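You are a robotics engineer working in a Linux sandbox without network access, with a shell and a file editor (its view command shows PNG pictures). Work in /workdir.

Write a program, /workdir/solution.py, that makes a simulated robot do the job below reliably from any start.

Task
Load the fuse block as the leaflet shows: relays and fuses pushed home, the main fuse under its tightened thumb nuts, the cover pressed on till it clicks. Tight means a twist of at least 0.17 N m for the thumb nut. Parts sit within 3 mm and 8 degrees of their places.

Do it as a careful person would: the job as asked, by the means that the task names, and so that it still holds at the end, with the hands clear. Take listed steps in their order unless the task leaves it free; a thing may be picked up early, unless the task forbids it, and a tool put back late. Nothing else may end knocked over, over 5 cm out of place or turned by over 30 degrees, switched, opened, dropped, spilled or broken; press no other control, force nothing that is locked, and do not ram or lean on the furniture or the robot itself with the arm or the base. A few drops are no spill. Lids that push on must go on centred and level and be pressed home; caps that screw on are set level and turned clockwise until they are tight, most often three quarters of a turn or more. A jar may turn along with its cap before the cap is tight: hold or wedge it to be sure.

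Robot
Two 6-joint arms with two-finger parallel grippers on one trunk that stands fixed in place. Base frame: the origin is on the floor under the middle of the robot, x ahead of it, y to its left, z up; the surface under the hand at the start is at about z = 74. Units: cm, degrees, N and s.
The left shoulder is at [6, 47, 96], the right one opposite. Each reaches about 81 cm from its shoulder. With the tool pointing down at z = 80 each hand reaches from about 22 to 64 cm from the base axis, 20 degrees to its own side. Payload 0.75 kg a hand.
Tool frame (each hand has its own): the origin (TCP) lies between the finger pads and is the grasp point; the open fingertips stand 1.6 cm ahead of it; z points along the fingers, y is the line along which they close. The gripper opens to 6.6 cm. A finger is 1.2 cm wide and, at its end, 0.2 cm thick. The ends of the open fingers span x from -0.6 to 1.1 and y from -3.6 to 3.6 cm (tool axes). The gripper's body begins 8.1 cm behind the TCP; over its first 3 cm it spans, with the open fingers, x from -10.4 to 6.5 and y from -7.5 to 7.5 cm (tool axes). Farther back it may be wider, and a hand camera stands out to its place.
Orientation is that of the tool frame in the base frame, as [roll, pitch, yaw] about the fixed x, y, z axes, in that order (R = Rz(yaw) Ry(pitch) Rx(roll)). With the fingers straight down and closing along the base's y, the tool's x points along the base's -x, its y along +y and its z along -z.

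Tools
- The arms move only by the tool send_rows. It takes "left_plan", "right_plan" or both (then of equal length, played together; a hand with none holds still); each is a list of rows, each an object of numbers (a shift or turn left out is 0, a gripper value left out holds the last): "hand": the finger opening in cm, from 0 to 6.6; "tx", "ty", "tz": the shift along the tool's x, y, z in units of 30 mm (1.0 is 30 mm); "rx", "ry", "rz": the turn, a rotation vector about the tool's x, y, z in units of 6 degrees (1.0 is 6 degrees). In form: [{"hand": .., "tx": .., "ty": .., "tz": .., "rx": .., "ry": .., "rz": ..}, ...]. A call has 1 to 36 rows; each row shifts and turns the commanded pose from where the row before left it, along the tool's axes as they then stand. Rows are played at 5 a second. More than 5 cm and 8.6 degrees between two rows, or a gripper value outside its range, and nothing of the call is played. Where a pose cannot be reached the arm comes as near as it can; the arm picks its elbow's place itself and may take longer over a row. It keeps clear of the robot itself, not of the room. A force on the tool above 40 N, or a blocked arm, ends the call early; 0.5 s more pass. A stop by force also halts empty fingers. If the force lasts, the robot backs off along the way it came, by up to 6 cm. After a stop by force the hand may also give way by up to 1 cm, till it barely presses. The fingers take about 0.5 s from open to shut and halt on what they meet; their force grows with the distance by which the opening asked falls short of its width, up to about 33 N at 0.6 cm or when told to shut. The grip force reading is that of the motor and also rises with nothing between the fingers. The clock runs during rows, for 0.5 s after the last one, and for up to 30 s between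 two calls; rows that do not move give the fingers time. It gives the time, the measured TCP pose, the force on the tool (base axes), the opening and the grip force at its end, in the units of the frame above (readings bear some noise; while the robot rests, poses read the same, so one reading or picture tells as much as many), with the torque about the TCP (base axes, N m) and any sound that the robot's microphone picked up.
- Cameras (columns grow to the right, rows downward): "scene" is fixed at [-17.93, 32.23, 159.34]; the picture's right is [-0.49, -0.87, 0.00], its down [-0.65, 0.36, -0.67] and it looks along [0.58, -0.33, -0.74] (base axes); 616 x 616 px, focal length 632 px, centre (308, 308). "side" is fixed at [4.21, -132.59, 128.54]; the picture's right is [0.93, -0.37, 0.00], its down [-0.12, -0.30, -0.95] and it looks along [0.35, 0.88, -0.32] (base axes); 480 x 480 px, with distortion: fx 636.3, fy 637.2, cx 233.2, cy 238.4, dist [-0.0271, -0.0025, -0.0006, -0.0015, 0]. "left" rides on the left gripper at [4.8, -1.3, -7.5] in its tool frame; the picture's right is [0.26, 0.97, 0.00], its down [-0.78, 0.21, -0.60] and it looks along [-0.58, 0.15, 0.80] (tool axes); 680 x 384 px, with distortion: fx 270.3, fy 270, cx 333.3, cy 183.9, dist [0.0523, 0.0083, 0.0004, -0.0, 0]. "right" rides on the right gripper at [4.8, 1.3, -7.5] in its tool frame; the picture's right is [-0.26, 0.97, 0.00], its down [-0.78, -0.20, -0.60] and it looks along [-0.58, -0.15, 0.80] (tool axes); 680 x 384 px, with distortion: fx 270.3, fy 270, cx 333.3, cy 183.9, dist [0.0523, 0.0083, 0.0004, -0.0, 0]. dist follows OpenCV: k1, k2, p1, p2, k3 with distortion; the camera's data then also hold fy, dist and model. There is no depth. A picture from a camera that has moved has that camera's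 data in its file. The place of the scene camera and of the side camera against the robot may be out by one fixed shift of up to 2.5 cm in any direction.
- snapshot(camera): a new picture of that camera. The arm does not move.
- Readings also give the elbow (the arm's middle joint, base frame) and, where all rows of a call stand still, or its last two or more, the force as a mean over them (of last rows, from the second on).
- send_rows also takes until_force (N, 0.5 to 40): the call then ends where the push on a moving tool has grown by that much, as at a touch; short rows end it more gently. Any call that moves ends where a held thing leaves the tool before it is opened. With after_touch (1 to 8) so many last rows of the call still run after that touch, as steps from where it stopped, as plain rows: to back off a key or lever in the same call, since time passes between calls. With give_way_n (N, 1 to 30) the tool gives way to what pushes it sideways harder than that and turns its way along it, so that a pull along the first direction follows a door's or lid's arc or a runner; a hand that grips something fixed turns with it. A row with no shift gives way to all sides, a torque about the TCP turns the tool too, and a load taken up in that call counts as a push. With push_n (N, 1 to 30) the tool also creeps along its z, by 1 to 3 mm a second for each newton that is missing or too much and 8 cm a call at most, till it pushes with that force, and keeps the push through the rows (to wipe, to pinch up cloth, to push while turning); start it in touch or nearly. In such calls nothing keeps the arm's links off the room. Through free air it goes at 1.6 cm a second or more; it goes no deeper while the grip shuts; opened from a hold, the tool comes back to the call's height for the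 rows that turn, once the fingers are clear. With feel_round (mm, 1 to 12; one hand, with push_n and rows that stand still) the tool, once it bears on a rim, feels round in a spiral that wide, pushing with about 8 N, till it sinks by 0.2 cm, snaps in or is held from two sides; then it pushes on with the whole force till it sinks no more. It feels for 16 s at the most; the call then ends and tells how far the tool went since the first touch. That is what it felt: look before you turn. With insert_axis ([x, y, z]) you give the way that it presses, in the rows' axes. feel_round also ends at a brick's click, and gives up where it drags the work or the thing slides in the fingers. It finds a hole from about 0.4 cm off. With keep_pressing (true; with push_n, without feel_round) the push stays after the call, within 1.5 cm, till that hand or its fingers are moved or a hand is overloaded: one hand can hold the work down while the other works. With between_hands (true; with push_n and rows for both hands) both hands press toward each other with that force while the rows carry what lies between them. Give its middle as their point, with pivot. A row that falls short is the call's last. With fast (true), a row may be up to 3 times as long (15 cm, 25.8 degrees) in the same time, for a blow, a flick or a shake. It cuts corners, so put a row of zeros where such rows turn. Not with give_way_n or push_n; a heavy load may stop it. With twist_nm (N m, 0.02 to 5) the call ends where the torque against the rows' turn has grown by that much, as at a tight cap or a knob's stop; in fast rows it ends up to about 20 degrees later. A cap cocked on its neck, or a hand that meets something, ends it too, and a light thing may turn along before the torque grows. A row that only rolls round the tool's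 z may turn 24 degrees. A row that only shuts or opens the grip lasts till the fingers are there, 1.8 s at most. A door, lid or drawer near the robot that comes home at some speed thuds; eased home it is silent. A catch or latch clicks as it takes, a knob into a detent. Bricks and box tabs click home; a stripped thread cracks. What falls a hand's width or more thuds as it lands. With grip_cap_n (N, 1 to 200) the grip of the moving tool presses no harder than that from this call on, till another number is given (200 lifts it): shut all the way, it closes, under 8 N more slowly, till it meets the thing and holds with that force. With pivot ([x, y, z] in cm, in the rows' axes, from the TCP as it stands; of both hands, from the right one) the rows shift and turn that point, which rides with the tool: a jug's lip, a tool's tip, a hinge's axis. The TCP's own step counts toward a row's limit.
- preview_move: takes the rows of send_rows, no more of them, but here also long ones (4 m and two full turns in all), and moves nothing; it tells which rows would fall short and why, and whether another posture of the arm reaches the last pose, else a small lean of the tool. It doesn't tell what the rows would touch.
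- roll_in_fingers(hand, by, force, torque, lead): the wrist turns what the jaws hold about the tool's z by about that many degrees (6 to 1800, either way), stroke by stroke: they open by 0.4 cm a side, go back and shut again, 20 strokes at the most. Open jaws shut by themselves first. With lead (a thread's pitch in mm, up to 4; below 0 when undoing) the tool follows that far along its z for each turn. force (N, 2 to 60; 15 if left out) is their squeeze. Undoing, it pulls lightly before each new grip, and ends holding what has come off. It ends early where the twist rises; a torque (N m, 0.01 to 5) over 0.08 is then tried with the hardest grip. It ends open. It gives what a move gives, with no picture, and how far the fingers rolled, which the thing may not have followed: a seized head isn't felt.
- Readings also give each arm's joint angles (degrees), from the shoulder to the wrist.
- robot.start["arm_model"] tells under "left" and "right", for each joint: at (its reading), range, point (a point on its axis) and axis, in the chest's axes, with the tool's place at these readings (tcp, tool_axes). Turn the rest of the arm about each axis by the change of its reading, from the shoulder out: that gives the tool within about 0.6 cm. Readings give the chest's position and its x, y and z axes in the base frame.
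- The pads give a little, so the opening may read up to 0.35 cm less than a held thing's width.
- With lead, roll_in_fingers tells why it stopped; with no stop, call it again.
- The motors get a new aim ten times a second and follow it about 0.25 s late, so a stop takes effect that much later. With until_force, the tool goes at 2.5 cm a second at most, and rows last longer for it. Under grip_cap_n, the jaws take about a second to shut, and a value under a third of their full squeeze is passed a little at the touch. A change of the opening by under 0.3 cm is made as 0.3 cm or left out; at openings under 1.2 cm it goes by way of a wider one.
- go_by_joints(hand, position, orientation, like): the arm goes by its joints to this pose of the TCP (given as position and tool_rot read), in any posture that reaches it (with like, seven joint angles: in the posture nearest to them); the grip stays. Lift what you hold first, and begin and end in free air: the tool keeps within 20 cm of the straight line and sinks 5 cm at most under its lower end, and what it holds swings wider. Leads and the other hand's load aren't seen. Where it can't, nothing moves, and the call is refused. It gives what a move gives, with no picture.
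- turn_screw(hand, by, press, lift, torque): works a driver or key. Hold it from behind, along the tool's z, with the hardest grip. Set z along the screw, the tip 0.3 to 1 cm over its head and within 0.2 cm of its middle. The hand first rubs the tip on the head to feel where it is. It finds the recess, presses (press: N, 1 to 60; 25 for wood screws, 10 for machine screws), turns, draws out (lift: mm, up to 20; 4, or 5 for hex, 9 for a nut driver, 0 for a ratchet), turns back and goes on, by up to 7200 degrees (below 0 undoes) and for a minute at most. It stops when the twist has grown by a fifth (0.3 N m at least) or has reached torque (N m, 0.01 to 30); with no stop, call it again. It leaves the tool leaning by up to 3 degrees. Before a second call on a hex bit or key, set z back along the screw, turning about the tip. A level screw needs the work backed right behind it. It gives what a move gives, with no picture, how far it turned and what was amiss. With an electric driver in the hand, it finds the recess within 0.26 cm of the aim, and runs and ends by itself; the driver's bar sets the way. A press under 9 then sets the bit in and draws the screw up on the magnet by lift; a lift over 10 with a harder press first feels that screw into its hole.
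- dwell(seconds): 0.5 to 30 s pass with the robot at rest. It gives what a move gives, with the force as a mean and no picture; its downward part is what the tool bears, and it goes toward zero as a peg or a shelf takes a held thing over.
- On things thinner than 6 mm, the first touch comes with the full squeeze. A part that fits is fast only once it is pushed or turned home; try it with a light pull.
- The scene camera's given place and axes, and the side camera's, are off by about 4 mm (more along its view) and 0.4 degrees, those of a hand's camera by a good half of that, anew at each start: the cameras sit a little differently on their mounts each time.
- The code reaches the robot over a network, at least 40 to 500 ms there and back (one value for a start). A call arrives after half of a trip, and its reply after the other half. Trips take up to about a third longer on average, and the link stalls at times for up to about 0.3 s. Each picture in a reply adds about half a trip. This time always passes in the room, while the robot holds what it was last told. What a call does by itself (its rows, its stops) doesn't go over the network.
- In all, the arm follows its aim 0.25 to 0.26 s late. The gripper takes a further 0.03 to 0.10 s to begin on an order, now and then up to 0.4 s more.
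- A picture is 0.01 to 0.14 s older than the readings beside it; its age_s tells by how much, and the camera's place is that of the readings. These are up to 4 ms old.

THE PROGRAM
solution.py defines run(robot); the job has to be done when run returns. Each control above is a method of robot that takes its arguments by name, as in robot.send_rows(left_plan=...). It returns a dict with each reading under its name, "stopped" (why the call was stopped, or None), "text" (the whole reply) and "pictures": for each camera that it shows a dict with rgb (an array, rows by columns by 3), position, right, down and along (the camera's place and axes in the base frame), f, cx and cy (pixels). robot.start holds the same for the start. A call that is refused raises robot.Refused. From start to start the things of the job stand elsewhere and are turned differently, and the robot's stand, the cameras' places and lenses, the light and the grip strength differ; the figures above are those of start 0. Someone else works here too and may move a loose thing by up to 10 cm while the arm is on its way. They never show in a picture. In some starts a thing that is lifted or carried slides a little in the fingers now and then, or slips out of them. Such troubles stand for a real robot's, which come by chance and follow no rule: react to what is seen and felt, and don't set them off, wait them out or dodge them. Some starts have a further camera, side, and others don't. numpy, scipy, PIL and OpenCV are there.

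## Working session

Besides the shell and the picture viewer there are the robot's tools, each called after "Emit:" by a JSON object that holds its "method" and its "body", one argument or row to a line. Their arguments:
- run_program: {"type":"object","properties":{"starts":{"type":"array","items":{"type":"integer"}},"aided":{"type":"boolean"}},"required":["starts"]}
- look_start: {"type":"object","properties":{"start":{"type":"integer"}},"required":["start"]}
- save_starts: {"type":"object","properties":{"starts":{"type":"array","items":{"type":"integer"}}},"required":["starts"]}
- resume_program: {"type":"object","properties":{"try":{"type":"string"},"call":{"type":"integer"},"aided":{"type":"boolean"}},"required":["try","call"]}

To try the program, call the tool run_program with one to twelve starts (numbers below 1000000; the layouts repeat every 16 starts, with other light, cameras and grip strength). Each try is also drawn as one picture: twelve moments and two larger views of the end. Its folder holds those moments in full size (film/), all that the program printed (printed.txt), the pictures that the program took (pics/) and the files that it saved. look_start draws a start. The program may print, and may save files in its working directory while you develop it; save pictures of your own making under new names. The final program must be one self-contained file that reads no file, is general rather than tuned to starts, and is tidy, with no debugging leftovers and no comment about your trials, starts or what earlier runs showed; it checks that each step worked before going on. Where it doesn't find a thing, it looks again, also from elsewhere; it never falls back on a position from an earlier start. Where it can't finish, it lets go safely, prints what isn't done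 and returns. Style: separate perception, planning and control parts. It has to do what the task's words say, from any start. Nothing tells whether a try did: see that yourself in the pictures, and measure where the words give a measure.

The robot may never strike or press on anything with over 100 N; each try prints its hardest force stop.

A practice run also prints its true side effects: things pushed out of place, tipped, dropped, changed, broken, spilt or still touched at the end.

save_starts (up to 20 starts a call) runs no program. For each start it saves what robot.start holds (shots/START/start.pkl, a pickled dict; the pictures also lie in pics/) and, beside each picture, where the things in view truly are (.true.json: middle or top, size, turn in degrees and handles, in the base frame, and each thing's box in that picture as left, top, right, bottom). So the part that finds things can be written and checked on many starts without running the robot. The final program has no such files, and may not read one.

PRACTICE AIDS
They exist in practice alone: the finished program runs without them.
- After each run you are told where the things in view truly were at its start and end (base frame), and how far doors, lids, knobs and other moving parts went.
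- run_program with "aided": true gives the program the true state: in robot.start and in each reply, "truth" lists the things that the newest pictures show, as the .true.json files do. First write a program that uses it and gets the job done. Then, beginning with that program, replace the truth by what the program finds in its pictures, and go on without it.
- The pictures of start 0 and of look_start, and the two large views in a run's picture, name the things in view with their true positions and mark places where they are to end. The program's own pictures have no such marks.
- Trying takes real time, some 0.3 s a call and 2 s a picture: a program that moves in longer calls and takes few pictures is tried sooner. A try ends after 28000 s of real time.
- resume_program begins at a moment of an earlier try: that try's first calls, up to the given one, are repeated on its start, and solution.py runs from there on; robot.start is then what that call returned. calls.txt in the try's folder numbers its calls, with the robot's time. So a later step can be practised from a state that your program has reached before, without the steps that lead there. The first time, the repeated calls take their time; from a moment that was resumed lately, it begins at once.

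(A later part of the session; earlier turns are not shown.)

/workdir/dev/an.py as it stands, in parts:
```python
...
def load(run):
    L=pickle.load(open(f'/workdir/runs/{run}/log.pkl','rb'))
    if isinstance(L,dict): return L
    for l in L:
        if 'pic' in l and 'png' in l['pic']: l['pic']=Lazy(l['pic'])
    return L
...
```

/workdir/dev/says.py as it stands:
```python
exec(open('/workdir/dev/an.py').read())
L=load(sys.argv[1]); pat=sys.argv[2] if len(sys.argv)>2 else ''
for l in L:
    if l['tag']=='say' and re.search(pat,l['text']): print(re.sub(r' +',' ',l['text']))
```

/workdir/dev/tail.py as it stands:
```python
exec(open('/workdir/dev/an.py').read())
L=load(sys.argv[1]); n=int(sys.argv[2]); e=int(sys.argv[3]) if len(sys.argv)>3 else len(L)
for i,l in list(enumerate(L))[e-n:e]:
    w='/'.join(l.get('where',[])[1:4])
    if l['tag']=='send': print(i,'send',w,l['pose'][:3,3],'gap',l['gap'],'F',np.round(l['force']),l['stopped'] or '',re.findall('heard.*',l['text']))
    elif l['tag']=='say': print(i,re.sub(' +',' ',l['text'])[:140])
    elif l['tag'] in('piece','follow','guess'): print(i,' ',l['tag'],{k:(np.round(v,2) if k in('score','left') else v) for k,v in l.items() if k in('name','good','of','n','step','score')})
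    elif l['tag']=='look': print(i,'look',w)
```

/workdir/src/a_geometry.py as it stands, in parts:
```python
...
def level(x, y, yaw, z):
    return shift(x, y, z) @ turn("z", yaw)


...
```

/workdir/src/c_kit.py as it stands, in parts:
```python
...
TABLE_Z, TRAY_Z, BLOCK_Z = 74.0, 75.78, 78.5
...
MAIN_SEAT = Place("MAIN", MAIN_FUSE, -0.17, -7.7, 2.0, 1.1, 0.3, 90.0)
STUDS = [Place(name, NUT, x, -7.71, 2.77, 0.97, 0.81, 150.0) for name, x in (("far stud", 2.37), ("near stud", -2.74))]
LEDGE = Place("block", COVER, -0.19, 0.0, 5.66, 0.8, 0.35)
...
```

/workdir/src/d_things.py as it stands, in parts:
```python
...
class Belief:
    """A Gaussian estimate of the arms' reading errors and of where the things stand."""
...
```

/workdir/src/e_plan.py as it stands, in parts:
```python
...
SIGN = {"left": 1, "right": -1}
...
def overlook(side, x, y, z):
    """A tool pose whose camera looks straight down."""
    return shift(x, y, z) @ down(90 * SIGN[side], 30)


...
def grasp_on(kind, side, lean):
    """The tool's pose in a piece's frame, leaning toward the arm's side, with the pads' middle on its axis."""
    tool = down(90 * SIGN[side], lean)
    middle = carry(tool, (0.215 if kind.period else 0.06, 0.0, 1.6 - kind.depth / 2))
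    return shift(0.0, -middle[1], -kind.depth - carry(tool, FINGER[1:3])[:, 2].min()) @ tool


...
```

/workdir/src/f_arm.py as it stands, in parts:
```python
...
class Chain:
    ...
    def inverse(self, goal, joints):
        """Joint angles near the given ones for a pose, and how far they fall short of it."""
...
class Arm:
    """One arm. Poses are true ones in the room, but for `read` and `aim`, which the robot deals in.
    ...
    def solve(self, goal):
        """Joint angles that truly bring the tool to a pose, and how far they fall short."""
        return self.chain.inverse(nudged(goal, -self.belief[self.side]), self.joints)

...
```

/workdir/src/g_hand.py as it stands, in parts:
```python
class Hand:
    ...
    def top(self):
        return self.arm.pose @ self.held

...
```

```bash
cd /workdir && python3 - <<'E'
exec(open('/workdir/dev/an.py').read())
st=pickle.load(open(sorted(glob.glob('/workdir/shots/*/start.pkl'))[0],'rb'))
class R: start=st
b=Belief()
arm=Arm(R,'right',b); side='right'
arm.joints=arm.chain.inverse(overlook(side,46,3*SIGN[side],92),arm.joints)[0]
for s,leans in [(MAIN_SEAT,(0,-10,-20,10,20)),(STUDS[0],(0,)),(STUDS[1],(0,)),(LEDGE,(10,20,30,40))]:
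    for lean in leans:
        tool=level(47.9,-3.8,0,BLOCK_Z)@s.top@grasp_on(s.kind,side,lean)
        q,short=arm.solve(tool); print(s.name,lean,q,round(short,2))
import json
P=[]
for f in sorted(glob.glob('/workdir/shots/*/pics/*scene.true.json')):
    t=json.load(open(f)); t=t if isinstance(t,list) else t.get('things',t)
    for x in t:
        if 'block' in x['name'] and 'cover' not in x['name']: P.append(x)
print(len(P),P[:2])
E
```

```text
MAIN 0 [ 40.23  49.49  60.05   0.03  70.49  40.17] 0.0
MAIN -10 [42.81 43.83 71.38 -7.99 57.70 46.62] 0.0
MAIN -20 [ 45.59  39.99  80.58 -19.52  46.86  57.39] 0.0
MAIN 10 [ 37.89  57.45  45.07   6.16  85.46  36.93] 0.0
MAIN 20 [  35.84   70.00   14.70   12.17  107.76   37.90] 3.69
far stud 0 [ 38.73  53.58  50.36  -0.02  76.10 -21.31] 0.0
near stud 0 [ 42.19  44.27  68.33  -0.02  67.44 -17.85] 0.0
block 10 [  43.32   53.81   45.46    7.59   73.93  131.60] 0.0
block 20 [  40.66   47.86   58.77   17.27   61.12  123.85] 0.0
block 30 [  37.96   44.48   68.42   30.23   51.64  112.10] 0.0
block 40 [ 35.35  43.07  75.69  46.85  46.00  96.23] 0.0
0 []
```

Emit:
{"method": "run_program", "body": {
  "starts": [32,33,34,35,37,38,39,40,41,42,43,46]
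}}

```text
start 32: the program ran to its end; ended at 1773 s after 1190 calls; force stops 0; side effects: none; picture: runs/032_start32/film.png
truly, at the start (base frame, cm): main fuse middle [53.6, -22.5, 74.7], turned -109.0 degrees; large relay middle [47.0, 34.6, 76.5], turned 91.0 degrees; large relay middle [47.0, 40.1, 76.5], turned 91.0 degrees; large relay middle [47.1, 29.1, 76.5], turned 91.0 degrees; small relay middle [47.1, 23.6, 76.5], turned 91.0 degrees; small relay middle [41.4, 18.0, 76.5], turned 91.0 degrees; small relay middle [41.3, 23.5, 76.5], turned 91.0 degrees; small relay middle [47.2, 18.1, 76.5], turned 91.0 degrees; maxi fuse middle [36.5, 29.0, 76.2], turned 91.0 degrees; maxi fuse middle [41.2, 34.5, 76.2], turned 91.0 degrees; maxi fuse middle [36.4, 40.0, 76.2], turned 91.0 degrees; maxi fuse middle [36.6, 18.0, 76.2], turned 91.0 degrees; maxi fuse middle [36.4, 34.5, 76.2], turned 91.0 degrees; maxi fuse middle [41.2, 40.0, 76.2], turned 91.0 degrees; maxi fuse middle [36.5, 23.5, 76.2], turned 91.0 degrees; maxi fuse middle [41.3, 29.0, 76.2], turned 91.0 degrees
truly, at the end (base frame, cm): main fuse middle [47.7, -11.5, 79.8], turned -91.0 degrees; large relay middle [53.3, 4.5, 79.2], turned 91.0 degrees; large relay middle [53.3, -0.1, 79.2], turned 90.0 degrees; large relay middle [53.3, -4.7, 79.2], turned 90.0 degrees; small relay middle [48.9, 4.8, 79.3], turned 90.0 degrees; small relay middle [48.9, -2.0, 79.3], turned 90.0 degrees; small relay middle [48.9, 1.4, 79.3], turned 90.0 degrees; small relay middle [48.9, -5.4, 79.3], turned 90.0 degrees; maxi fuse middle [45.1, 4.8, 79.0], turned 90.0 degrees; maxi fuse middle [45.1, 1.4, 79.0], turned 90.0 degrees; maxi fuse middle [45.1, -2.0, 79.0], turned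 90.0 degrees; maxi fuse middle [45.1, -5.4, 79.0], turned 90.0 degrees; maxi fuse middle [41.9, 4.8, 79.0], turned 90.0 degrees; maxi fuse middle [41.9, 1.4, 78.9], turned 90.0 degrees; maxi fuse middle [41.9, -2.0, 79.0], turned 90.0 degrees; maxi fuse middle [41.9, -5.4, 78.9], turned 90.0 degrees
Trying again: the white relay is out of reach.
The fuse block is loaded and closed.

start 33: the program ran to its end; ended at 236 s after 138 calls; force stops 1, the hardest at 40 N; side effects: none; picture: runs/032_start33/film.png
truly, at the start (base frame, cm): main fuse middle [51.8, -22.1, 74.7], turned -61.0 degrees; large relay middle [53.3, 36.2, 76.5], turned 83.0 degrees; large relay middle [54.0, 41.7, 76.5], turned 83.0 degrees; large relay middle [52.6, 30.8, 76.5], turned 83.0 degrees; small relay middle [51.9, 25.3, 76.5], turned 83.0 degrees; small relay middle [45.5, 20.6, 76.5], turned 83.0 degrees; small relay middle [46.2, 26.0, 76.5], turned 83.0 degrees; small relay middle [51.3, 19.8, 76.5], turned 83.0 degrees; maxi fuse middle [42.1, 32.1, 76.2], turned 83.0 degrees; maxi fuse middle [47.6, 36.9, 76.2], turned 83.0 degrees; maxi fuse middle [43.5, 43.0, 76.2], turned 83.0 degrees; maxi fuse middle [40.7, 21.2, 76.2], turned 83.0 degrees; maxi fuse middle [42.8, 37.5, 76.2], turned 83.0 degrees; maxi fuse middle [48.3, 42.4, 76.2], turned 83.0 degrees; maxi fuse middle [41.4, 26.6, 76.2], turned 83.0 degrees; maxi fuse middle [46.9, 31.5, 76.2], turned 83.0 degrees
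truly, at the end (base frame, cm): main fuse middle [51.8, -22.1, 74.7], turned -61.0 degrees; large relay middle [53.3, 4.5, 79.2], turned 90.0 degrees; large relay middle [53.3, -0.1, 79.2], turned 89.0 degrees; large relay middle [52.6, 30.8, 76.5], turned 83.0 degrees; small relay middle [52.0, 25.3, 76.5], turned 83.0 degrees; small relay middle [45.5, 20.6, 76.5], turned 83.0 degrees; small relay middle [46.2, 26.0, 76.5], turned 83.0 degrees; small relay middle [51.3, 19.8, 76.5], turned 83.0 degrees; maxi fuse middle [42.1, 32.1, 76.2], turned 83.0 degrees; maxi fuse middle [47.6, 36.9, 76.2], turned 83.0 degrees; maxi fuse middle [43.5, 43.0, 76.2], turned 83.0 degrees; maxi fuse middle [40.7, 21.2, 76.2], turned 83.0 degrees; maxi fuse middle [42.8, 37.5, 76.2], turned 83.0 degrees; maxi fuse middle [48.3, 42.4, 76.2], turned 83.0 degrees; maxi fuse middle [41.4, 26.6, 76.2], turned 83.0 degrees; maxi fuse middle [46.9, 31.5, 76.2], turned 83.0 degrees
Trying again: the white relay doesn't snap home.
Trying again: the white relay is nowhere to be seen.
Stopped: the white relay is nowhere to be seen. Not done: socket K2; socket K3; socket K4; socket K5; socket K6; socket K7; socket 30 A; socket 60 A; socket 20 A; socket 40 A; socket 20 A; socket 50 A; socket 30 A; socket 60 A; the main fuse; the nut on the far stud; tightening the nut on the far stud; the nut on the near stud; tightening the nut on the near stud; the cover.

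start 34: the program ran to its end; ended at 1722 s after 1125 calls; force stops 0; side effects: none; picture: runs/032_start34/film.png
truly, at the start (base frame, cm): main fuse middle [54.9, -21.7, 74.7], turned -110.0 degrees; large relay middle [50.9, 38.3, 76.5], turned 122.0 degrees; large relay middle [47.9, 43.0, 76.5], turned 122.0 degrees; large relay middle [53.8, 33.7, 76.5], turned 122.0 degrees; small relay middle [56.7, 29.0, 76.5], turned 122.0 degrees; small relay middle [54.7, 21.3, 76.5], turned 122.0 degrees; small relay middle [51.8, 25.9, 76.5], turned 122.0 degrees; small relay middle [59.7, 24.4, 76.5], turned 122.0 degrees; maxi fuse middle [44.8, 28.0, 76.2], turned 122.0 degrees; maxi fuse middle [45.9, 35.2, 76.2], turned 122.0 degrees; maxi fuse middle [39.0, 37.3, 76.2], turned 122.0 degrees; maxi fuse middle [50.7, 18.7, 76.2], turned 122.0 degrees; maxi fuse middle [41.9, 32.7, 76.2], turned 122.0 degrees; maxi fuse middle [43.0, 39.9, 76.2], turned 122.0 degrees; maxi fuse middle [47.8, 23.4, 76.2], turned 122.0 degrees; maxi fuse middle [48.9, 30.6, 76.2], turned 122.0 degrees
truly, at the end (base frame, cm): main fuse middle [47.6, -11.5, 79.8], turned -90.0 degrees; large relay middle [53.3, 4.5, 79.2], turned 90.0 degrees; large relay middle [53.3, -0.1, 79.2], turned 90.0 degrees; large relay middle [53.3, -4.7, 79.2], turned 90.0 degrees; small relay middle [48.9, 4.8, 79.3], turned 90.0 degrees; small relay middle [48.9, -2.0, 79.3], turned 90.0 degrees; small relay middle [48.9, 1.4, 79.3], turned 90.0 degrees; small relay middle [48.9, -5.4, 79.3], turned 90.0 degrees; maxi fuse middle [45.1, 4.8, 79.0], turned 90.0 degrees; maxi fuse middle [45.1, 1.4, 78.9], turned 90.0 degrees; maxi fuse middle [45.1, -2.0, 79.0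], turned 90.0 degrees; maxi fuse middle [45.1, -5.4, 79.0], turned 90.0 degrees; maxi fuse middle [41.9, 4.8, 79.0], turned 90.0 degrees; maxi fuse middle [41.9, 1.4, 79.0], turned 90.0 degrees; maxi fuse middle [41.9, -2.0, 79.0], turned 90.0 degrees; maxi fuse middle [41.9, -5.4, 78.9], turned 90.0 degrees
The fuse block is loaded and closed.

start 35: the program ran to its end; ended at 1964 s after 1169 calls; force stops 0; side effects: none; picture: runs/032_start35/film.png
truly, at the start (base frame, cm): main fuse middle [42.7, -24.7, 74.7], turned -105.0 degrees; large relay middle [39.8, 31.2, 76.5], turned 92.0 degrees; large relay middle [39.6, 36.6, 76.5], turned 92.0 degrees; large relay middle [39.9, 25.7, 76.5], turned 92.0 degrees; small relay middle [40.1, 20.2, 76.5], turned 92.0 degrees; small relay middle [34.4, 14.5, 76.5], turned 92.0 degrees; small relay middle [34.3, 20.0, 76.5], turned 92.0 degrees; small relay middle [40.2, 14.7, 76.5], turned 92.0 degrees; maxi fuse middle [29.3, 25.4, 76.2], turned 92.0 degrees; maxi fuse middle [34.0, 31.0, 76.2], turned 92.0 degrees; maxi fuse middle [29.0, 36.4, 76.2], turned 92.0 degrees; maxi fuse middle [29.6, 14.4, 76.2], turned 92.0 degrees; maxi fuse middle [29.2, 30.9, 76.2], turned 92.0 degrees; maxi fuse middle [33.8, 36.5, 76.2], turned 92.0 degrees; maxi fuse middle [29.5, 19.9, 76.2], turned 92.0 degrees; maxi fuse middle [34.1, 25.5, 76.2], turned 92.0 degrees
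truly, at the end (base frame, cm): main fuse middle [47.5, -11.6, 79.8], turned -91.0 degrees; large relay middle [53.3, 4.4, 79.2], turned 90.0 degrees; large relay middle [53.3, -0.2, 79.2], turned 89.0 degrees; large relay middle [53.2, -4.8, 79.2], turned 89.0 degrees; small relay middle [48.9, 4.7, 79.3], turned 90.0 degrees; small relay middle [48.8, -2.1, 79.3], turned 89.0 degrees; small relay middle [48.9, 1.3, 79.3], turned 90.0 degrees; small relay middle [48.8, -5.5, 79.3], turned 90.0 degrees; maxi fuse middle [45.1, 4.7, 78.9], turned 90.0 degrees; maxi fuse middle [45.1, 1.3, 78.9], turned 90.0 degrees; maxi fuse middle [45.0, -2.0, 79.0], turned 90.0 degrees; maxi fuse middle [45.0, -5.5, 79.0], turned 90.0 degrees; maxi fuse middle [41.9, 4.8, 78.9], turned 90.0 degrees; maxi fuse middle [41.9, 1.3, 79.0], turned 90.0 degrees; maxi fuse middle [41.8, -2.1, 78.9], turned 90.0 degrees; maxi fuse middle [41.8, -5.4, 78.9], turned 90.0 degrees
The fuse block is loaded and closed.

start 37: the program ran to its end; ended at 1749 s after 1170 calls; force stops 5, the hardest at 40 N; side effects: none; picture: runs/032_start37/film.png
truly, at the start (base frame, cm): main fuse middle [33.1, -10.9, 74.7], turned -63.0 degrees; large relay middle [60.5, 35.6, 76.5], turned 82.0 degrees; large relay middle [61.3, 41.0, 76.5], turned 82.0 degrees; large relay middle [59.7, 30.1, 76.5], turned 82.0 degrees; small relay middle [58.9, 24.7, 76.5], turned 82.0 degrees; small relay middle [52.4, 20.1, 76.5], turned 82.0 degrees; small relay middle [53.2, 25.5, 76.5], turned 82.0 degrees; small relay middle [58.1, 19.2, 76.5], turned 82.0 degrees; maxi fuse middle [49.2, 31.7, 76.2], turned 82.0 degrees; maxi fuse middle [54.8, 36.4, 76.2], turned 82.0 degrees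; maxi fuse middle [50.8, 42.5, 76.2], turned 82.0 degrees; maxi fuse middle [47.6, 20.8, 76.2], turned 82.0 degrees; maxi fuse middle [50.0, 37.1, 76.2], turned 82.0 degrees; maxi fuse middle [55.6, 41.9, 76.2], turned 82.0 degrees; maxi fuse middle [48.4, 26.2, 76.2], turned 82.0 degrees; maxi fuse middle [54.0, 31.0, 76.2], turned 82.0 degrees
truly, at the end (base frame, cm): main fuse middle [47.7, -11.6, 79.8], turned -91.0 degrees; large relay middle [53.3, 4.5, 79.2], turned 90.0 degrees; large relay middle [53.3, -0.1, 79.2], turned 90.0 degrees; large relay middle [53.3, -4.7, 79.2], turned 90.0 degrees; small relay middle [48.9, 4.8, 79.2], turned 90.0 degrees; small relay middle [48.9, -2.0, 79.3], turned 89.0 degrees; small relay middle [48.9, 1.4, 79.3], turned 89.0 degrees; small relay middle [48.9, -5.4, 79.3], turned 90.0 degrees; maxi fuse middle [45.1, 4.8, 79.0], turned 90.0 degrees; maxi fuse middle [45.1, 1.4, 79.0], turned 90.0 degrees; maxi fuse middle [45.1, -2.0, 79.0], turned 90.0 degrees; maxi fuse middle [45.1, -5.4, 78.9], turned 90.0 degrees; maxi fuse middle [41.9, 4.8, 78.9], turned 90.0 degrees; maxi fuse middle [41.9, 1.4, 79.0], turned 90.0 degrees; maxi fuse middle [41.9, -2.0, 78.9], turned 90.0 degrees; maxi fuse middle [41.9, -5.4, 79.0], turned 90.0 degrees
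The fuse block is loaded and closed.

start 38: the program ran to its end; ended at 2039 s after 1172 calls; force stops 0; side effects: none; picture: runs/032_start38/film.png
truly, at the start (base frame, cm): main fuse middle [31.5, -12.6, 74.7], turned -75.0 degrees; large relay middle [49.3, 31.1, 76.5], turned 69.0 degrees; large relay middle [51.2, 36.3, 76.5], turned 69.0 degrees; large relay middle [47.3, 26.0, 76.5], turned 69.0 degrees; small relay middle [45.3, 20.9, 76.5], turned 69.0 degrees; small relay middle [37.9, 17.8, 76.5], turned 69.0 degrees; small relay middle [39.9, 23.0, 76.5], turned 69.0 degrees; small relay middle [43.3, 15.7, 76.5], turned 69.0 degrees; maxi fuse middle [37.4, 29.8, 76.2], turned 69.0 degrees; maxi fuse middle [43.8, 33.2, 76.2], turned 69.0 degrees; maxi fuse middle [41.3, 40.1, 76.2], turned 69.0 degrees; maxi fuse middle [33.4, 19.6, 76.2], turned 69.0 degrees; maxi fuse middle [39.4, 35.0, 76.2], turned 69.0 degrees; maxi fuse middle [45.8, 38.4, 76.2], turned 69.0 degrees; maxi fuse middle [35.4, 24.7, 76.2], turned 69.0 degrees; maxi fuse middle [41.9, 28.1, 76.2], turned 69.0 degrees
truly, at the end (base frame, cm): main fuse middle [47.7, -11.5, 79.8], turned -90.0 degrees; large relay middle [53.3, 4.5, 79.2], turned 90.0 degrees; large relay middle [53.3, -0.1, 79.2], turned 90.0 degrees; large relay middle [53.3, -4.7, 79.2], turned 90.0 degrees; small relay middle [48.9, 4.8, 79.3], turned 90.0 degrees; small relay middle [48.9, -2.0, 79.3], turned 90.0 degrees; small relay middle [48.9, 1.4, 79.3], turned 90.0 degrees; small relay middle [48.9, -5.4, 79.3], turned 90.0 degrees; maxi fuse middle [45.1, 4.8, 78.9], turned 90.0 degrees; maxi fuse middle [45.1, 1.4, 79.0], turned 90.0 degrees; maxi fuse middle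 [45.1, -2.0, 78.9], turned 90.0 degrees; maxi fuse middle [45.1, -5.4, 78.9], turned 90.0 degrees; maxi fuse middle [41.9, 4.8, 79.0], turned 90.0 degrees; maxi fuse middle [41.9, 1.4, 79.0], turned 90.0 degrees; maxi fuse middle [41.9, -2.0, 78.9], turned 90.0 degrees; maxi fuse middle [41.9, -5.4, 78.9], turned 90.0 degrees
The fuse block is loaded and closed.

start 39: the program ran to its end; ended at 1752 s after 1140 calls; force stops 0; side effects: none; picture: runs/032_start39/film.png
truly, at the start (base frame, cm): main fuse middle [38.1, -23.4, 74.7], turned -78.0 degrees; large relay middle [57.8, 34.0, 76.5], turned 107.0 degrees; large relay middle [56.1, 39.3, 76.5], turned 107.0 degrees; large relay middle [59.4, 28.8, 76.5], turned 107.0 degrees; small relay middle [61.0, 23.5, 76.5], turned 107.0 degrees; small relay middle [57.1, 16.6, 76.5], turned 107.0 degrees; small relay middle [55.4, 21.8, 76.5], turned 107.0 degrees; small relay middle [62.6, 18.3, 76.5], turned 107.0 degrees; maxi fuse middle [49.2, 25.7, 76.2], turned 107.0 degrees; maxi fuse middle [52.2, 32.3, 76.2], turned 107.0 degrees; maxi fuse middle [46.0, 36.2, 76.2], turned 107.0 degrees; maxi fuse middle [52.5, 15.2, 76.2], turned 107.0 degrees; maxi fuse middle [47.6, 30.9, 76.2], turned 107.0 degrees; maxi fuse middle [50.6, 37.6, 76.2], turned 107.0 degrees; maxi fuse middle [50.9, 20.4, 76.2], turned 107.0 degrees; maxi fuse middle [53.8, 27.1, 76.2], turned 107.0 degrees
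truly, at the end (base frame, cm): main fuse middle [47.8, -11.6, 79.8], turned -90.0 degrees; large relay middle [53.3, 4.5, 79.2], turned 90.0 degrees; large relay middle [53.3, -0.1, 79.2], turned 90.0 degrees; large relay middle [53.3, -4.7, 79.2], turned 90.0 degrees; small relay middle [48.9, 4.8, 79.3], turned 90.0 degrees; small relay middle [48.9, -2.0, 79.3], turned 90.0 degrees; small relay middle [48.9, 1.4, 79.3], turned 90.0 degrees; small relay middle [48.9, -5.4, 79.3], turned 90.0 degrees; maxi fuse middle [45.1, 4.8, 79.0], turned 90.0 degrees; maxi fuse middle [45.1, 1.4, 78.9], turned 90.0 degrees; maxi fuse middle [45.1, -2.0, 79.0], turned 90.0 degrees; maxi fuse middle [45.1, -5.4, 78.9], turned 90.0 degrees; maxi fuse middle [41.9, 4.8, 79.0], turned 90.0 degrees; maxi fuse middle [41.9, 1.4, 78.9], turned 90.0 degrees; maxi fuse middle [41.9, -2.0, 78.9], turned 90.0 degrees; maxi fuse middle [41.9, -5.4, 79.0], turned 90.0 degrees
The fuse block is loaded and closed.

start 40: the program ran to its end; ended at 1878 s after 1137 calls; force stops 0; side effects: none; picture: runs/032_start40/film.png
truly, at the start (base frame, cm): main fuse middle [44.3, -23.5, 74.7], turned -75.0 degrees; large relay middle [40.2, 34.0, 76.5], turned 99.0 degrees; large relay middle [39.3, 39.4, 76.5], turned 99.0 degrees; large relay middle [41.0, 28.6, 76.5], turned 99.0 degrees; small relay middle [41.8, 23.1, 76.5], turned 99.0 degrees; small relay middle [37.0, 16.8, 76.5], turned 99.0 degrees; small relay middle [36.1, 22.2, 76.5], turned 99.0 degrees; small relay middle [42.7, 17.7, 76.5], turned 99.0 degrees; maxi fuse middle [30.5, 26.9, 76.2], turned 99.0 degrees; maxi fuse middle [34.4, 33.1, 76.2], turned 99.0 degrees; maxi fuse middle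 [28.9, 37.8, 76.2], turned 99.0 degrees; maxi fuse middle [32.2, 16.1, 76.2], turned 99.0 degrees; maxi fuse middle [29.7, 32.4, 76.2], turned 99.0 degrees; maxi fuse middle [33.6, 38.5, 76.2], turned 99.0 degrees; maxi fuse middle [31.4, 21.5, 76.2], turned 99.0 degrees; maxi fuse middle [35.3, 27.7, 76.2], turned 99.0 degrees
truly, at the end (base frame, cm): main fuse middle [47.7, -11.5, 79.8], turned -91.0 degrees; large relay middle [53.3, 4.5, 79.2], turned 90.0 degrees; large relay middle [53.3, -0.1, 79.2], turned 90.0 degrees; large relay middle [53.3, -4.7, 79.2], turned 90.0 degrees; small relay middle [48.9, 4.8, 79.3], turned 90.0 degrees; small relay middle [48.9, -2.0, 79.3], turned 90.0 degrees; small relay middle [48.9, 1.4, 79.3], turned 90.0 degrees; small relay middle [48.9, -5.4, 79.3], turned 90.0 degrees; maxi fuse middle [45.1, 4.8, 78.9], turned 90.0 degrees; maxi fuse middle [45.1, 1.4, 78.9], turned 90.0 degrees; maxi fuse middle [45.1, -2.0, 79.0], turned 90.0 degrees; maxi fuse middle [45.1, -5.4, 79.1], turned 90.0 degrees; maxi fuse middle [41.9, 4.8, 78.9], turned 90.0 degrees; maxi fuse middle [41.9, 1.4, 79.0], turned 90.0 degrees; maxi fuse middle [41.9, -2.0, 78.9], turned 90.0 degrees; maxi fuse middle [41.9, -5.4, 78.9], turned 90.0 degrees
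The fuse block is loaded and closed.

start 41: the program ran to its end; ended at 1854 s after 1166 calls; force stops 0; side effects: none; picture: runs/032_start41/film.png
truly, at the start (base frame, cm): main fuse middle [41.6, -25.8, 74.7], turned -86.0 degrees; large relay middle [43.9, 32.4, 76.5], turned 97.0 degrees; large relay middle [43.3, 37.8, 76.5], turned 97.0 degrees; large relay middle [44.6, 26.9, 76.5], turned 97.0 degrees; small relay middle [45.2, 21.4, 76.5], turned 97.0 degrees; small relay middle [40.1, 15.3, 76.5], turned 97.0 degrees; small relay middle [39.4, 20.8, 76.5], turned 97.0 degrees; small relay middle [45.8, 16.0, 76.5], turned 97.0 degrees; maxi fuse middle [34.0, 25.7, 76.2], turned 97.0 degrees; maxi fuse middle [38.2, 31.7, 76.2], turned 97.0 degrees; maxi fuse middle [32.8, 36.6, 76.2], turned 97.0 degrees; maxi fuse middle [35.3, 14.8, 76.2], turned 97.0 degrees; maxi fuse middle [33.4, 31.2, 76.2], turned 97.0 degrees; maxi fuse middle [37.6, 37.2, 76.2], turned 97.0 degrees; maxi fuse middle [34.7, 20.2, 76.2], turned 97.0 degrees; maxi fuse middle [38.8, 26.2, 76.2], turned 97.0 degrees
truly, at the end (base frame, cm): main fuse middle [47.7, -11.5, 79.8], turned -91.0 degrees; large relay middle [53.3, 4.5, 79.2], turned 90.0 degrees; large relay middle [53.3, -0.1, 79.2], turned 90.0 degrees; large relay middle [53.3, -4.7, 79.2], turned 89.0 degrees; small relay middle [48.9, 4.8, 79.3], turned 90.0 degrees; small relay middle [48.9, -2.0, 79.3], turned 90.0 degrees; small relay middle [48.9, 1.4, 79.3], turned 90.0 degrees; small relay middle [48.9, -5.4, 79.3], turned 90.0 degrees; maxi fuse middle [45.1, 4.8, 79.0], turned 90.0 degrees; maxi fuse middle [45.1, 1.4, 79.0], turned 90.0 degrees; maxi fuse middle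 [45.1, -2.0, 79.0], turned 90.0 degrees; maxi fuse middle [45.1, -5.4, 79.0], turned 90.0 degrees; maxi fuse middle [41.9, 4.8, 79.0], turned 90.0 degrees; maxi fuse middle [41.9, 1.4, 79.0], turned 90.0 degrees; maxi fuse middle [41.9, -2.0, 79.0], turned 90.0 degrees; maxi fuse middle [41.9, -5.4, 79.0], turned 90.0 degrees
The fuse block is loaded and closed.

start 42: the program ran to its end; ended at 1811 s after 1159 calls; force stops 0; side effects: none; picture: runs/032_start42/film.png
truly, at the start (base frame, cm): main fuse middle [29.8, -14.4, 74.7], turned -89.0 degrees; large relay middle [47.6, 33.6, 76.5], turned 94.0 degrees; large relay middle [47.2, 39.1, 76.5], turned 94.0 degrees; large relay middle [48.0, 28.1, 76.5], turned 94.0 degrees; small relay middle [48.4, 22.6, 76.5], turned 94.0 degrees; small relay middle [43.0, 16.7, 76.5], turned 94.0 degrees; small relay middle [42.6, 22.2, 76.5], turned 94.0 degrees; small relay middle [48.8, 17.1, 76.5], turned 94.0 degrees; maxi fuse middle [37.4, 27.4, 76.2], turned 94.0 degrees; maxi fuse middle [41.8, 33.2, 76.2], turned 94.0 degrees; maxi fuse middle [36.7, 38.3, 76.2], turned 94.0 degrees; maxi fuse middle [38.2, 16.4, 76.2], turned 94.0 degrees; maxi fuse middle [37.0, 32.8, 76.2], turned 94.0 degrees; maxi fuse middle [41.5, 38.7, 76.2], turned 94.0 degrees; maxi fuse middle [37.8, 21.9, 76.2], turned 94.0 degrees; maxi fuse middle [42.2, 27.7, 76.2], turned 94.0 degrees
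truly, at the end (base frame, cm): main fuse middle [47.6, -11.5, 79.8], turned -91.0 degrees; large relay middle [53.3, 4.5, 79.2], turned 90.0 degrees; large relay middle [53.3, -0.1, 79.2], turned 90.0 degrees; large relay middle [53.3, -4.7, 79.2], turned 90.0 degrees; small relay middle [48.9, 4.8, 79.3], turned 90.0 degrees; small relay middle [48.9, -2.0, 79.3], turned 90.0 degrees; small relay middle [48.9, 1.4, 79.3], turned 90.0 degrees; small relay middle [48.9, -5.4, 79.3], turned 90.0 degrees; maxi fuse middle [45.1, 4.8, 78.9], turned 90.0 degrees; maxi fuse middle [45.1, 1.4, 79.0], turned 90.0 degrees; maxi fuse middle [45.1, -2.0, 78.9], turned 90.0 degrees; maxi fuse middle [45.1, -5.4, 78.9], turned 90.0 degrees; maxi fuse middle [41.9, 4.8, 79.0], turned 90.0 degrees; maxi fuse middle [41.9, 1.4, 78.9], turned 90.0 degrees; maxi fuse middle [41.9, -2.0, 79.0], turned 90.0 degrees; maxi fuse middle [41.9, -5.4, 79.0], turned 90.0 degrees
Trying again: the cover has slipped out of the fingers.
The fuse block is loaded and closed.

start 43: the program ran to its end; ended at 140 s after 89 calls; force stops 0; side effects: none; picture: runs/032_start43/film.png
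truly, at the start (base frame, cm): main fuse middle [39.0, -24.8, 74.7], turned -107.0 degrees; large relay middle [51.6, 31.7, 76.5], turned 93.0 degrees; large relay middle [51.3, 37.2, 76.5], turned 93.0 degrees; large relay middle [51.9, 26.2, 76.5], turned 93.0 degrees; small relay middle [52.3, 20.7, 76.5], turned 93.0 degrees; small relay middle [46.8, 14.9, 76.5], turned 93.0 degrees; small relay middle [46.5, 20.4, 76.5], turned 93.0 degrees; small relay middle [52.6, 15.2, 76.5], turned 93.0 degrees; maxi fuse middle [41.4, 25.6, 76.2], turned 93.0 degrees; maxi fuse middle [45.8, 31.4, 76.2], turned 93.0 degrees; maxi fuse middle [40.7, 36.6, 76.2], turned 93.0 degrees; maxi fuse middle [42.0, 14.6, 76.2], turned 93.0 degrees; maxi fuse middle [41.0, 31.1, 76.2], turned 93.0 degrees; maxi fuse middle [45.5, 36.9, 76.2], turned 93.0 degrees; maxi fuse middle [41.7, 20.1, 76.2], turned 93.0 degrees; maxi fuse middle [46.1, 25.9, 76.2], turned 93.0 degrees
truly, at the end (base frame, cm): main fuse middle [39.0, -24.8, 74.7], turned -107.0 degrees; large relay middle [53.3, 4.5, 79.2], turned 90.0 degrees; large relay middle [33.2, 0.2, 75.8], turned 92.0 degrees; large relay middle [51.9, 26.2, 76.5], turned 93.0 degrees; small relay middle [52.3, 20.7, 76.5], turned 93.0 degrees; small relay middle [46.8, 14.9, 76.5], turned 93.0 degrees; small relay middle [46.5, 20.4, 76.5], turned 93.0 degrees; small relay middle [52.6, 15.2, 76.5], turned 93.0 degrees; maxi fuse middle [41.4, 25.6, 76.2], turned 93.0 degrees; maxi fuse middle [45.8, 31.4, 76.2], turned 93.0 degrees; maxi fuse middle [40.7, 36.6, 76.2], turned 93.0 degrees; maxi fuse middle [42.0, 14.6, 76.2], turned 93.0 degrees; maxi fuse middle [41.0, 31.1, 76.2], turned 93.0 degrees; maxi fuse middle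 [45.5, 36.9, 76.2], turned 93.0 degrees; maxi fuse middle [41.7, 20.1, 76.2], turned 93.0 degrees; maxi fuse middle [46.1, 25.9, 76.2], turned 93.0 degrees
Trying again: the white relay is out of reach.
Trying again: the white relay is out of reach.
Stopped: the white relay is out of reach. Not done: socket K2; socket K3; socket K4; socket K5; socket K6; socket K7; socket 30 A; socket 60 A; socket 20 A; socket 40 A; socket 20 A; socket 50 A; socket 30 A; socket 60 A; the main fuse; the nut on the far stud; tightening the nut on the far stud; the nut on the near stud; tightening the nut on the near stud; the cover.

start 46: the program ran to its end; ended at 1820 s after 1121 calls; force stops 0; side effects: none; picture: runs/032_start46/film.png
truly, at the start (base frame, cm): main fuse middle [53.8, -26.7, 74.7], turned -81.0 degrees; large relay middle [43.6, 34.3, 76.5], turned 95.0 degrees; large relay middle [43.1, 39.8, 76.5], turned 95.0 degrees; large relay middle [44.1, 28.9, 76.5], turned 95.0 degrees; small relay middle [44.6, 23.4, 76.5], turned 95.0 degrees; small relay middle [39.3, 17.4, 76.5], turned 95.0 degrees; small relay middle [38.8, 22.9, 76.5], turned 95.0 degrees; small relay middle [45.1, 17.9, 76.5], turned 95.0 degrees; maxi fuse middle [33.6, 27.9, 76.2], turned 95.0 degrees; maxi fuse middle [37.9, 33.8, 76.2], turned 95.0 degrees; maxi fuse middle [32.6, 38.9, 76.2], turned 95.0 degrees; maxi fuse middle [34.6, 17.0, 76.2], turned 95.0 degrees; maxi fuse middle [33.1, 33.4, 76.2], turned 95.0 degrees; maxi fuse middle [37.4, 39.3, 76.2], turned 95.0 degrees; maxi fuse middle [34.1, 22.4, 76.2], turned 95.0 degrees; maxi fuse middle [38.4, 28.3, 76.2], turned 95.0 degrees
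truly, at the end (base frame, cm): main fuse middle [47.7, -11.5, 79.8], turned -90.0 degrees; large relay middle [53.3, 4.6, 79.2], turned 90.0 degrees; large relay middle [53.3, 0.0, 79.2], turned 90.0 degrees; large relay middle [53.3, -4.6, 79.2], turned 89.0 degrees; small relay middle [48.9, 4.8, 79.3], turned 90.0 degrees; small relay middle [48.9, -2.0, 79.3], turned 90.0 degrees; small relay middle [48.9, 1.4, 79.3], turned 90.0 degrees; small relay middle [49.0, -5.4, 79.4], turned 90.0 degrees; maxi fuse middle [45.1, 4.8, 78.9], turned 90.0 degrees; maxi fuse middle [45.1, 1.4, 79.0], turned 90.0 degrees; maxi fuse middle [45.1, -2.0, 79.0], turned 90.0 degrees; maxi fuse middle [45.1, -5.4, 79.0], turned 90.0 degrees; maxi fuse middle [41.9, 4.9, 79.0], turned 90.0 degrees; maxi fuse middle [41.9, 1.4, 78.9], turned 90.0 degrees; maxi fuse middle [41.9, -2.0, 79.0], turned 90.0 degrees; maxi fuse middle [41.9, -5.3, 78.9], turned 90.0 degrees
Trying again: the cover is nowhere to be seen.
Trying again: the cover is nowhere to be seen.
Stopped: the cover is nowhere to be seen. Not done: the cover.
```

```bash
cd /workdir; python3 dev/says.py 032_start33 | sed -n '/PLUG K2/,$p' | cut -c1-150; echo ------; python3 dev/says.py 032_start43 | cut -c1-150 | grep -v 'rises'; echo -----; python3 dev/says.py 032_start32 | sed -n '/PLUG K2/,/PLUG K3/p' | cut -c1-150
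```

```text
PLUG K2
take white relay gap 2.68 off [-0.01 0.04 0.16 -0.11 0.33 -0.28] lean 39.00
 bring [ 0.02 0.16 2.86 0.18 -0.02 -0.03] F 3.50 
 line_up [ 0.04 0.04 2.04 -0.13 0.00 0.17] F 3.00 
 line_up [ 0.07 -0.09 1.82 -0.20 -0.12 0.32] F 2.90 
 rub [ 0.00 0.00] [ 0.27 -0.06 1.08 -0.43 -0.52 -0.06] 4.10
 rub [-0.28 0.00] [-0.02 0.05 0.88 -0.22 -0.52 0.14] -6.70
 enter [ 0.01 0.02 0.75 0.09 0.23 0.16] F 6.80 
 press [ 0.01 0.02 0.47 -0.49 0.87 0.24] F 16.60 
 press [ 0.01 0.02 0.16 -0.30 0.49 -0.13] F 18.50 
 press [ 0.00 0.00 0.01 -0.13 0.52 -0.28] F 21.80 
 press [-0.01 -0.01 -0.01 0.06 0.59 -0.30] F 26.20 
 press [-0.01 -0.00 -0.01 0.03 0.44 -0.48] F 29.90 
 press [-0.04 -0.04 -0.05 -0.48 0.34 -0.53] F 34.20 
 STOP stopped in row 4 (left hand): the force on the tool passed its limit at 40 N (th
 press [-0.05 -0.07 -0.20 -0.39 0.24 -0.46] F -0.80 stop 
 snapped False
 pull 0.04 -16.60
RETRY the white relay doesn't snap home
PLUG K2
RETRY the white relay is nowhere to be seen
PLUG K2
RETRY the white relay is nowhere to be seen
TROUBLE the white relay is nowhere to be seen
------
mount right [ 4.71 1.19 -7.59] 1
survey right [47.95 -3.97 3.28] [-0.01 -0.14 0.38 1.88 -0.00 -0.26]
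mount left [ 4.74 -1.40 -7.73] 1
survey left [47.86 -4.04 2.23] [ 0.17 0.09 1.07 -4.87 1.30 3.52]
CHECKPOINT 21 15 30.60
PLUG K1
found tray [ 45.79 25.91 4.61] from [ 44.00 27.00]
take black relay gap 2.67 off [-0.29 0.03 -0.05 -0.07 0.48 -0.50] lean 30.00
 bring [ 0.11 0.10 2.62 0.45 0.16 0.27] F 4.40 
 line_up [ 0.11 0.06 1.94 0.06 -0.08 0.41] F 3.40 
 line_up [-0.08 0.01 1.35 -0.05 0.30 -0.00] F -6.20 
 rub [ 0.00 0.00] [ 0.04 -0.01 0.91 -0.05 0.01 -0.15] 6.20
 enter [ 0.02 0.01 0.76 -0.04 0.12 0.10] F 10.00 
 press [ 0.03 0.01 0.46 -0.26 0.39 0.52] F 19.10 
 press [ 0.02 -0.00 0.04 -0.24 0.42 0.31] F 22.30 heard: snap
 snapped True
 inspect K1 [ 0.03 0.01 0.05 -0.00 0.00 0.35]
CHECKPOINT 20 56 82.90
PLUG K2
RETRY the white relay is out of reach
PLUG K2
spots [ 0.07 0.08 0.09 0.09 0.18]
take white relay gap 2.67 off [-0.02 -0.05 0.12 0.13 0.13 -0.36] lean 30.00
 down 0.21 4.20
 down 0.07 6.60
 down 0.07 7.50
 down 0.07 10.20
RETRY the white relay is out of reach
PLUG K2
RETRY the white relay is out of reach
TROUBLE the white relay is out of reach
-----
PLUG K2
RETRY the white relay is out of reach
PLUG K2
spots [ 0.11 0.15 0.11 0.34 0.23]
take white relay gap 2.69 off [-0.04 0.03 0.23 -0.16 -0.10 -0.43] lean 30.00
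 down 0.32 3.80
 down -0.03 7.60
 down -0.02 9.30
 down -0.04 8.80
take white relay gap 2.69 off [-0.01 0.07 0.10 -0.07 0.20 -0.06] lean 39.00
 bring [-0.06 -0.02 3.07 0.19 -0.09 0.10] F 4.60 
 line_up [-0.07 0.15 2.03 0.23 -0.27 0.09] F 3.10 
 line_up [ 0.15 0.02 1.50 0.05 0.21 -0.18] F -4.00 
 rub [ 0.00 0.00] [ 0.03 -0.03 0.81 -0.17 -0.18 -0.11] 5.50
 enter [ 0.03 -0.04 0.67 -0.29 -0.03 -0.00] F 8.50 
 press [ 0.02 -0.05 0.43 -0.05 0.43 -0.41] F 17.30 
 press [ 0.02 -0.04 0.00 -0.02 0.21 -0.18] F 21.10 heard: snap
 snapped True
 inspect K2 [ 0.03 -0.03 0.01 -0.00 -0.00 0.11]
CHECKPOINT 19 128 198.70
PLUG K3
```

```bash
cd /workdir && python3 dev/says.py 032_start46 | sed -n '/CHECKPOINT 6/,$p' | grep 'found\|LOST\|RETRY\|CHECK\|take\|TROUBLE' | cut -c1-150; echo -----; python3 dev/says.py 032_start42 | sed -n '/CHECKPOINT 1 /,$p' | cut -c1-150; for s in 32 34 35 37 38 39 40 41 42 46; do echo == $s; python3 dev/says.py 032_start$s 'LOST|SLID|RETRY|STOP|BLOCKED|unseen|regained|OUT OF' | cut -c1-110 | uniq -c; done
```

```text
CHECKPOINT 6 626 950.20
found cover [ 51.82 -27.54 -81.04] from [ 44.00 -27.00]
found main fuse [ 53.32 -26.62 98.85] from [ 44.00 -27.00]
LOST main fuse
found main fuse [ 44.74 -25.22 97.41] from [ 44.00 -27.00]
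take main fuse gap 1.78 off [-0.03 0.01 0.01 0.14 -0.01 0.08] lean 0.00
CHECKPOINT 5 673 1029.50
found thumb nut [ 32.72 -26.37 -0.01] from [ 44.00 -27.00]
take thumb nut gap 2.35 off [-0.01 0.08 -0.01 0.44 0.19 0.82] lean 0.00
CHECKPOINT 4 714 1098.20
CHECKPOINT 3 898 1426.60
found thumb nut [ 27.39 -21.34 0.42] from [ 44.00 -27.00]
take thumb nut gap 2.35 off [-0.02 0.10 0.06 0.16 -0.27 0.48] lean 0.00
CHECKPOINT 2 939 1495.50
CHECKPOINT 1 1117 1809.90
LOST cover
RETRY the cover is nowhere to be seen
RETRY the cover is nowhere to be seen
RETRY the cover is nowhere to be seen
TROUBLE the cover is nowhere to be seen
-----
CHECKPOINT 1 1109 1737.40
take cover gap 1.35 off [ 0.11 0.12 -0.04 0.40 -0.26 0.19] lean 20.00
RETRY the cover has slipped out of the fingers
take cover gap 1.35 off [ 0.10 0.01 -0.01 0.18 -0.27 -0.09] lean 20.00
 bring [ 0.07 -0.16 2.28 -0.72 0.33 -0.29] F 2.60 
 line_up [ 0.11 -0.09 1.55 -0.48 0.03 -0.39] F -3.60 
 line_up [ 0.03 0.06 1.18 -0.07 0.07 -0.11] F -1.30 
 rub [ 0.00 0.00] [ 0.07 -0.01 0.14 0.03 -0.21 -0.02] 5.70
 enter [ 0.06 0.03 0.14 0.03 0.02 0.11] F 5.40 
 press [ 0.13 0.09 0.10 0.13 -0.13 0.01] F 18.20 
 press [ 0.06 0.07 0.01 0.33 0.12 0.09] F 23.90 heard: snap
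 snapped True
CHECKPOINT 0 1157 1805.30
== 32
      1 RETRY the white relay is out of reach
      1 LOST tray
      1 LOST main fuse
      1  unseen in hand
== 34
== 35
== 37
      4  unseen in hand
      1  STOP stopped in row 4 (left hand): the force on the tool passed its limit at 40 N (th
      1  STOP stopped in row 5 (left hand): the force on the tool passed its limit at 40 N (th
      1  STOP stopped in row 3 (left hand): the force on the tool passed its limit at 40 N (th
      1  STOP stopped in row 5 (left hand): the force on the tool passed its limit at 40 N (th
      1  STOP stopped in row 4 (left hand): the force on the tool passed its limit at 40 N (th
      1  unseen in hand
== 38
      1 LOST tray
== 39
== 40
      1 LOST tray
== 41
      1  SLID [ 0.04 0.05 -0.43 -0.00 -0.05 0.00]
      1  SLID [ 0.01 0.00 -0.28 0.01 0.00 0.46]
      1  SLID [ 0.02 -0.06 -0.33 0.03 0.00 0.14]
      6  unseen in hand
== 42
      1  OUT OF REACH right hand out of reach, approached as far as the arm can
      1 RETRY the cover has slipped out of the fingers
== 46
      1 LOST tray
      1 LOST main fuse
      1 LOST cover
      3 RETRY the cover is nowhere to be seen
      1  OUT OF REACH right hand out of reach, approached as far as the arm can
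```

```bash
cd /workdir && sed -n '95,112p' runs/032_start33/calls.txt | cut -c1-200; python3 dev/tail.py 032_start46 22; python3 - <<'E'
exec(open('/workdir/dev/an.py').read())
for r in ('032_start46','032_start42'):
    L=load(r)
    for i,l in enumerate(L):
        if l['tag']=='send' and ('out of reach' in l['text'] or 'left the tool' in l['text']): print(r,i,l['where'],'\n',re.sub(r'(left_|chest).*\n','',l['text']))
E
```

```text
95 154.7 s snapshot
96 156.5 s send_rows
97 156.8 s snapshot
98 158.6 s send_rows
99 158.9 s snapshot
100 160.3 s send_rows
101 162.2 s send_rows
102 163.9 s send_rows
103 166.5 s send_rows
104 168.3 s send_rows
105 169.9 s send_rows
106 173.4 s send_rows
107 173.7 s snapshot
108 176.4 s send_rows
109 176.7 s snapshot
110 180.7 s send_rows
111 181.0 s snapshot
112 184.6 s send_rows
2586 CHECKPOINT 1 1117 1809.90
2587 send close_cover/fetch/take [ 45.01 -12.01  86.99] gap 3.23 F [ 1.00  1.00 -7.00]  []
2589 send close_cover/fetch/take [ 50.92 -27.51  90.01] gap 2.94 F [13.00  8.00 -2.00]  []
2591 look close_cover/fetch/take
2592   follow {'name': 'block', 'good': 14, 'n': 16}
2593   follow {'name': 'block', 'good': 25, 'n': 26}
2594   follow {'name': 'block', 'good': 24, 'n': 25}
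2595   follow {'name': 'block', 'good': 24, 'n': 25}
2596   follow {'name': 'block', 'good': 25, 'n': 26}
2597   follow {'name': 'block', 'good': 1, 'n': 1}
2598   follow {'name': 'block', 'good': 3, 'n': 4}
2599 LOST cover
2600 RETRY the cover is nowhere to be seen
2601 RETRY the cover is nowhere to be seen
2602 RETRY the cover is nowhere to be seen
2603 TROUBLE the cover is nowhere to be seen
2604 send park/travel/go [ 47.94 -29.11  91.73] gap 2.94 F [13.00  6.00 -1.00]  []
2605  OUT OF REACH right hand out of reach, approached as far as the arm can
032_start46 2604 ['stand_back', 'park', 'travel', 'go', '<genexpr>', 'move', '_send'] 
 clock: 1819.7
right_position: [48.26, -29.15, 91.71]
right_tool_rot: [174.9, -17.5, 25.2]
right_force: [13.1, 6.4, -0.8]
right_moment: [-0.21, 0.19, -0.03]
right_finger_gap: 2.94
right_grasp_force: 0.1
right_joint angles: [25.1, 13.6, 0.0, 102.3, -7.0, 46.7, -175.3]
right_elbow: [17.6, -41.59, 123.81]
right hand out of reach, approached as far as the arm can: row 4 (row 4: joint 6 at its end (1 is at the shoulder); short by 0.7 cm and 5.0 degrees)
right joints allow a turn about the tool's z of: [350.0, 0.0]
chest axes: [[1.0, 0.0, 0.0], [0.0, 1.0, 0.0], [0.0, 0.0, 1.0]]
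032_start42 2561 ['attempt', 'tighten_nut', 'tighten', 'stroke', 'grip', '_send'] 
 clock: 1733.8
right_position: [45.29, -11.77, 81.8]
right_tool_rot: [-178.3, -0.1, -159.3]
right_force: [-0.3, 0.1, -0.2]
right_mean force: [0.5, 0.06, -0.08]
right_moment: [-0.04, 0.07, 0.02]
right_finger_gap: 3.31
right_grasp_force: 0.1
right_joint angles: [42.5, 44.6, 0.0, 67.8, -1.6, 68.4, 22.3]
right_elbow: [24.69, -29.91, 113.19]
right hand out of reach, approached as far as the arm can: row 1 (row 1: the arm can't take that pose from this posture; short by 0.0 cm and 3.0 degrees)
right joints allow a turn about the tool's z of: [150.0, -190.0]
chest axes: [[1.0, 0.0, 0.0], [0.0, 1.0, 0.0], [0.0, 0.0, 1.0]]
032_start42 2596 ['attempt', 'close_cover', 'fetch', 'take', 'lift', 'go', '<genexpr>', 'move', '_send'] 
 clock: 1759.5
right_position: [36.67, -44.01, 87.26]
right_tool_rot: [179.6, -20.6, 102.0]
right_force: [2.4, -0.7, 0.6]
right_moment: [0.1, 0.26, 0.1]
right_finger_gap: 0.0
right_grasp_force: 25.5
right_joint angles: [-7.0, 6.3, 0.0, 123.6, 23.1, 58.9, 57.5]
right_elbow: [15.11, -48.09, 125.2]
right joints allow a turn about the tool's z of: [110.0, -230.0]
stopped in row 5 (right hand): the held thing left the tool; the commanded pose is now the measured one
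```

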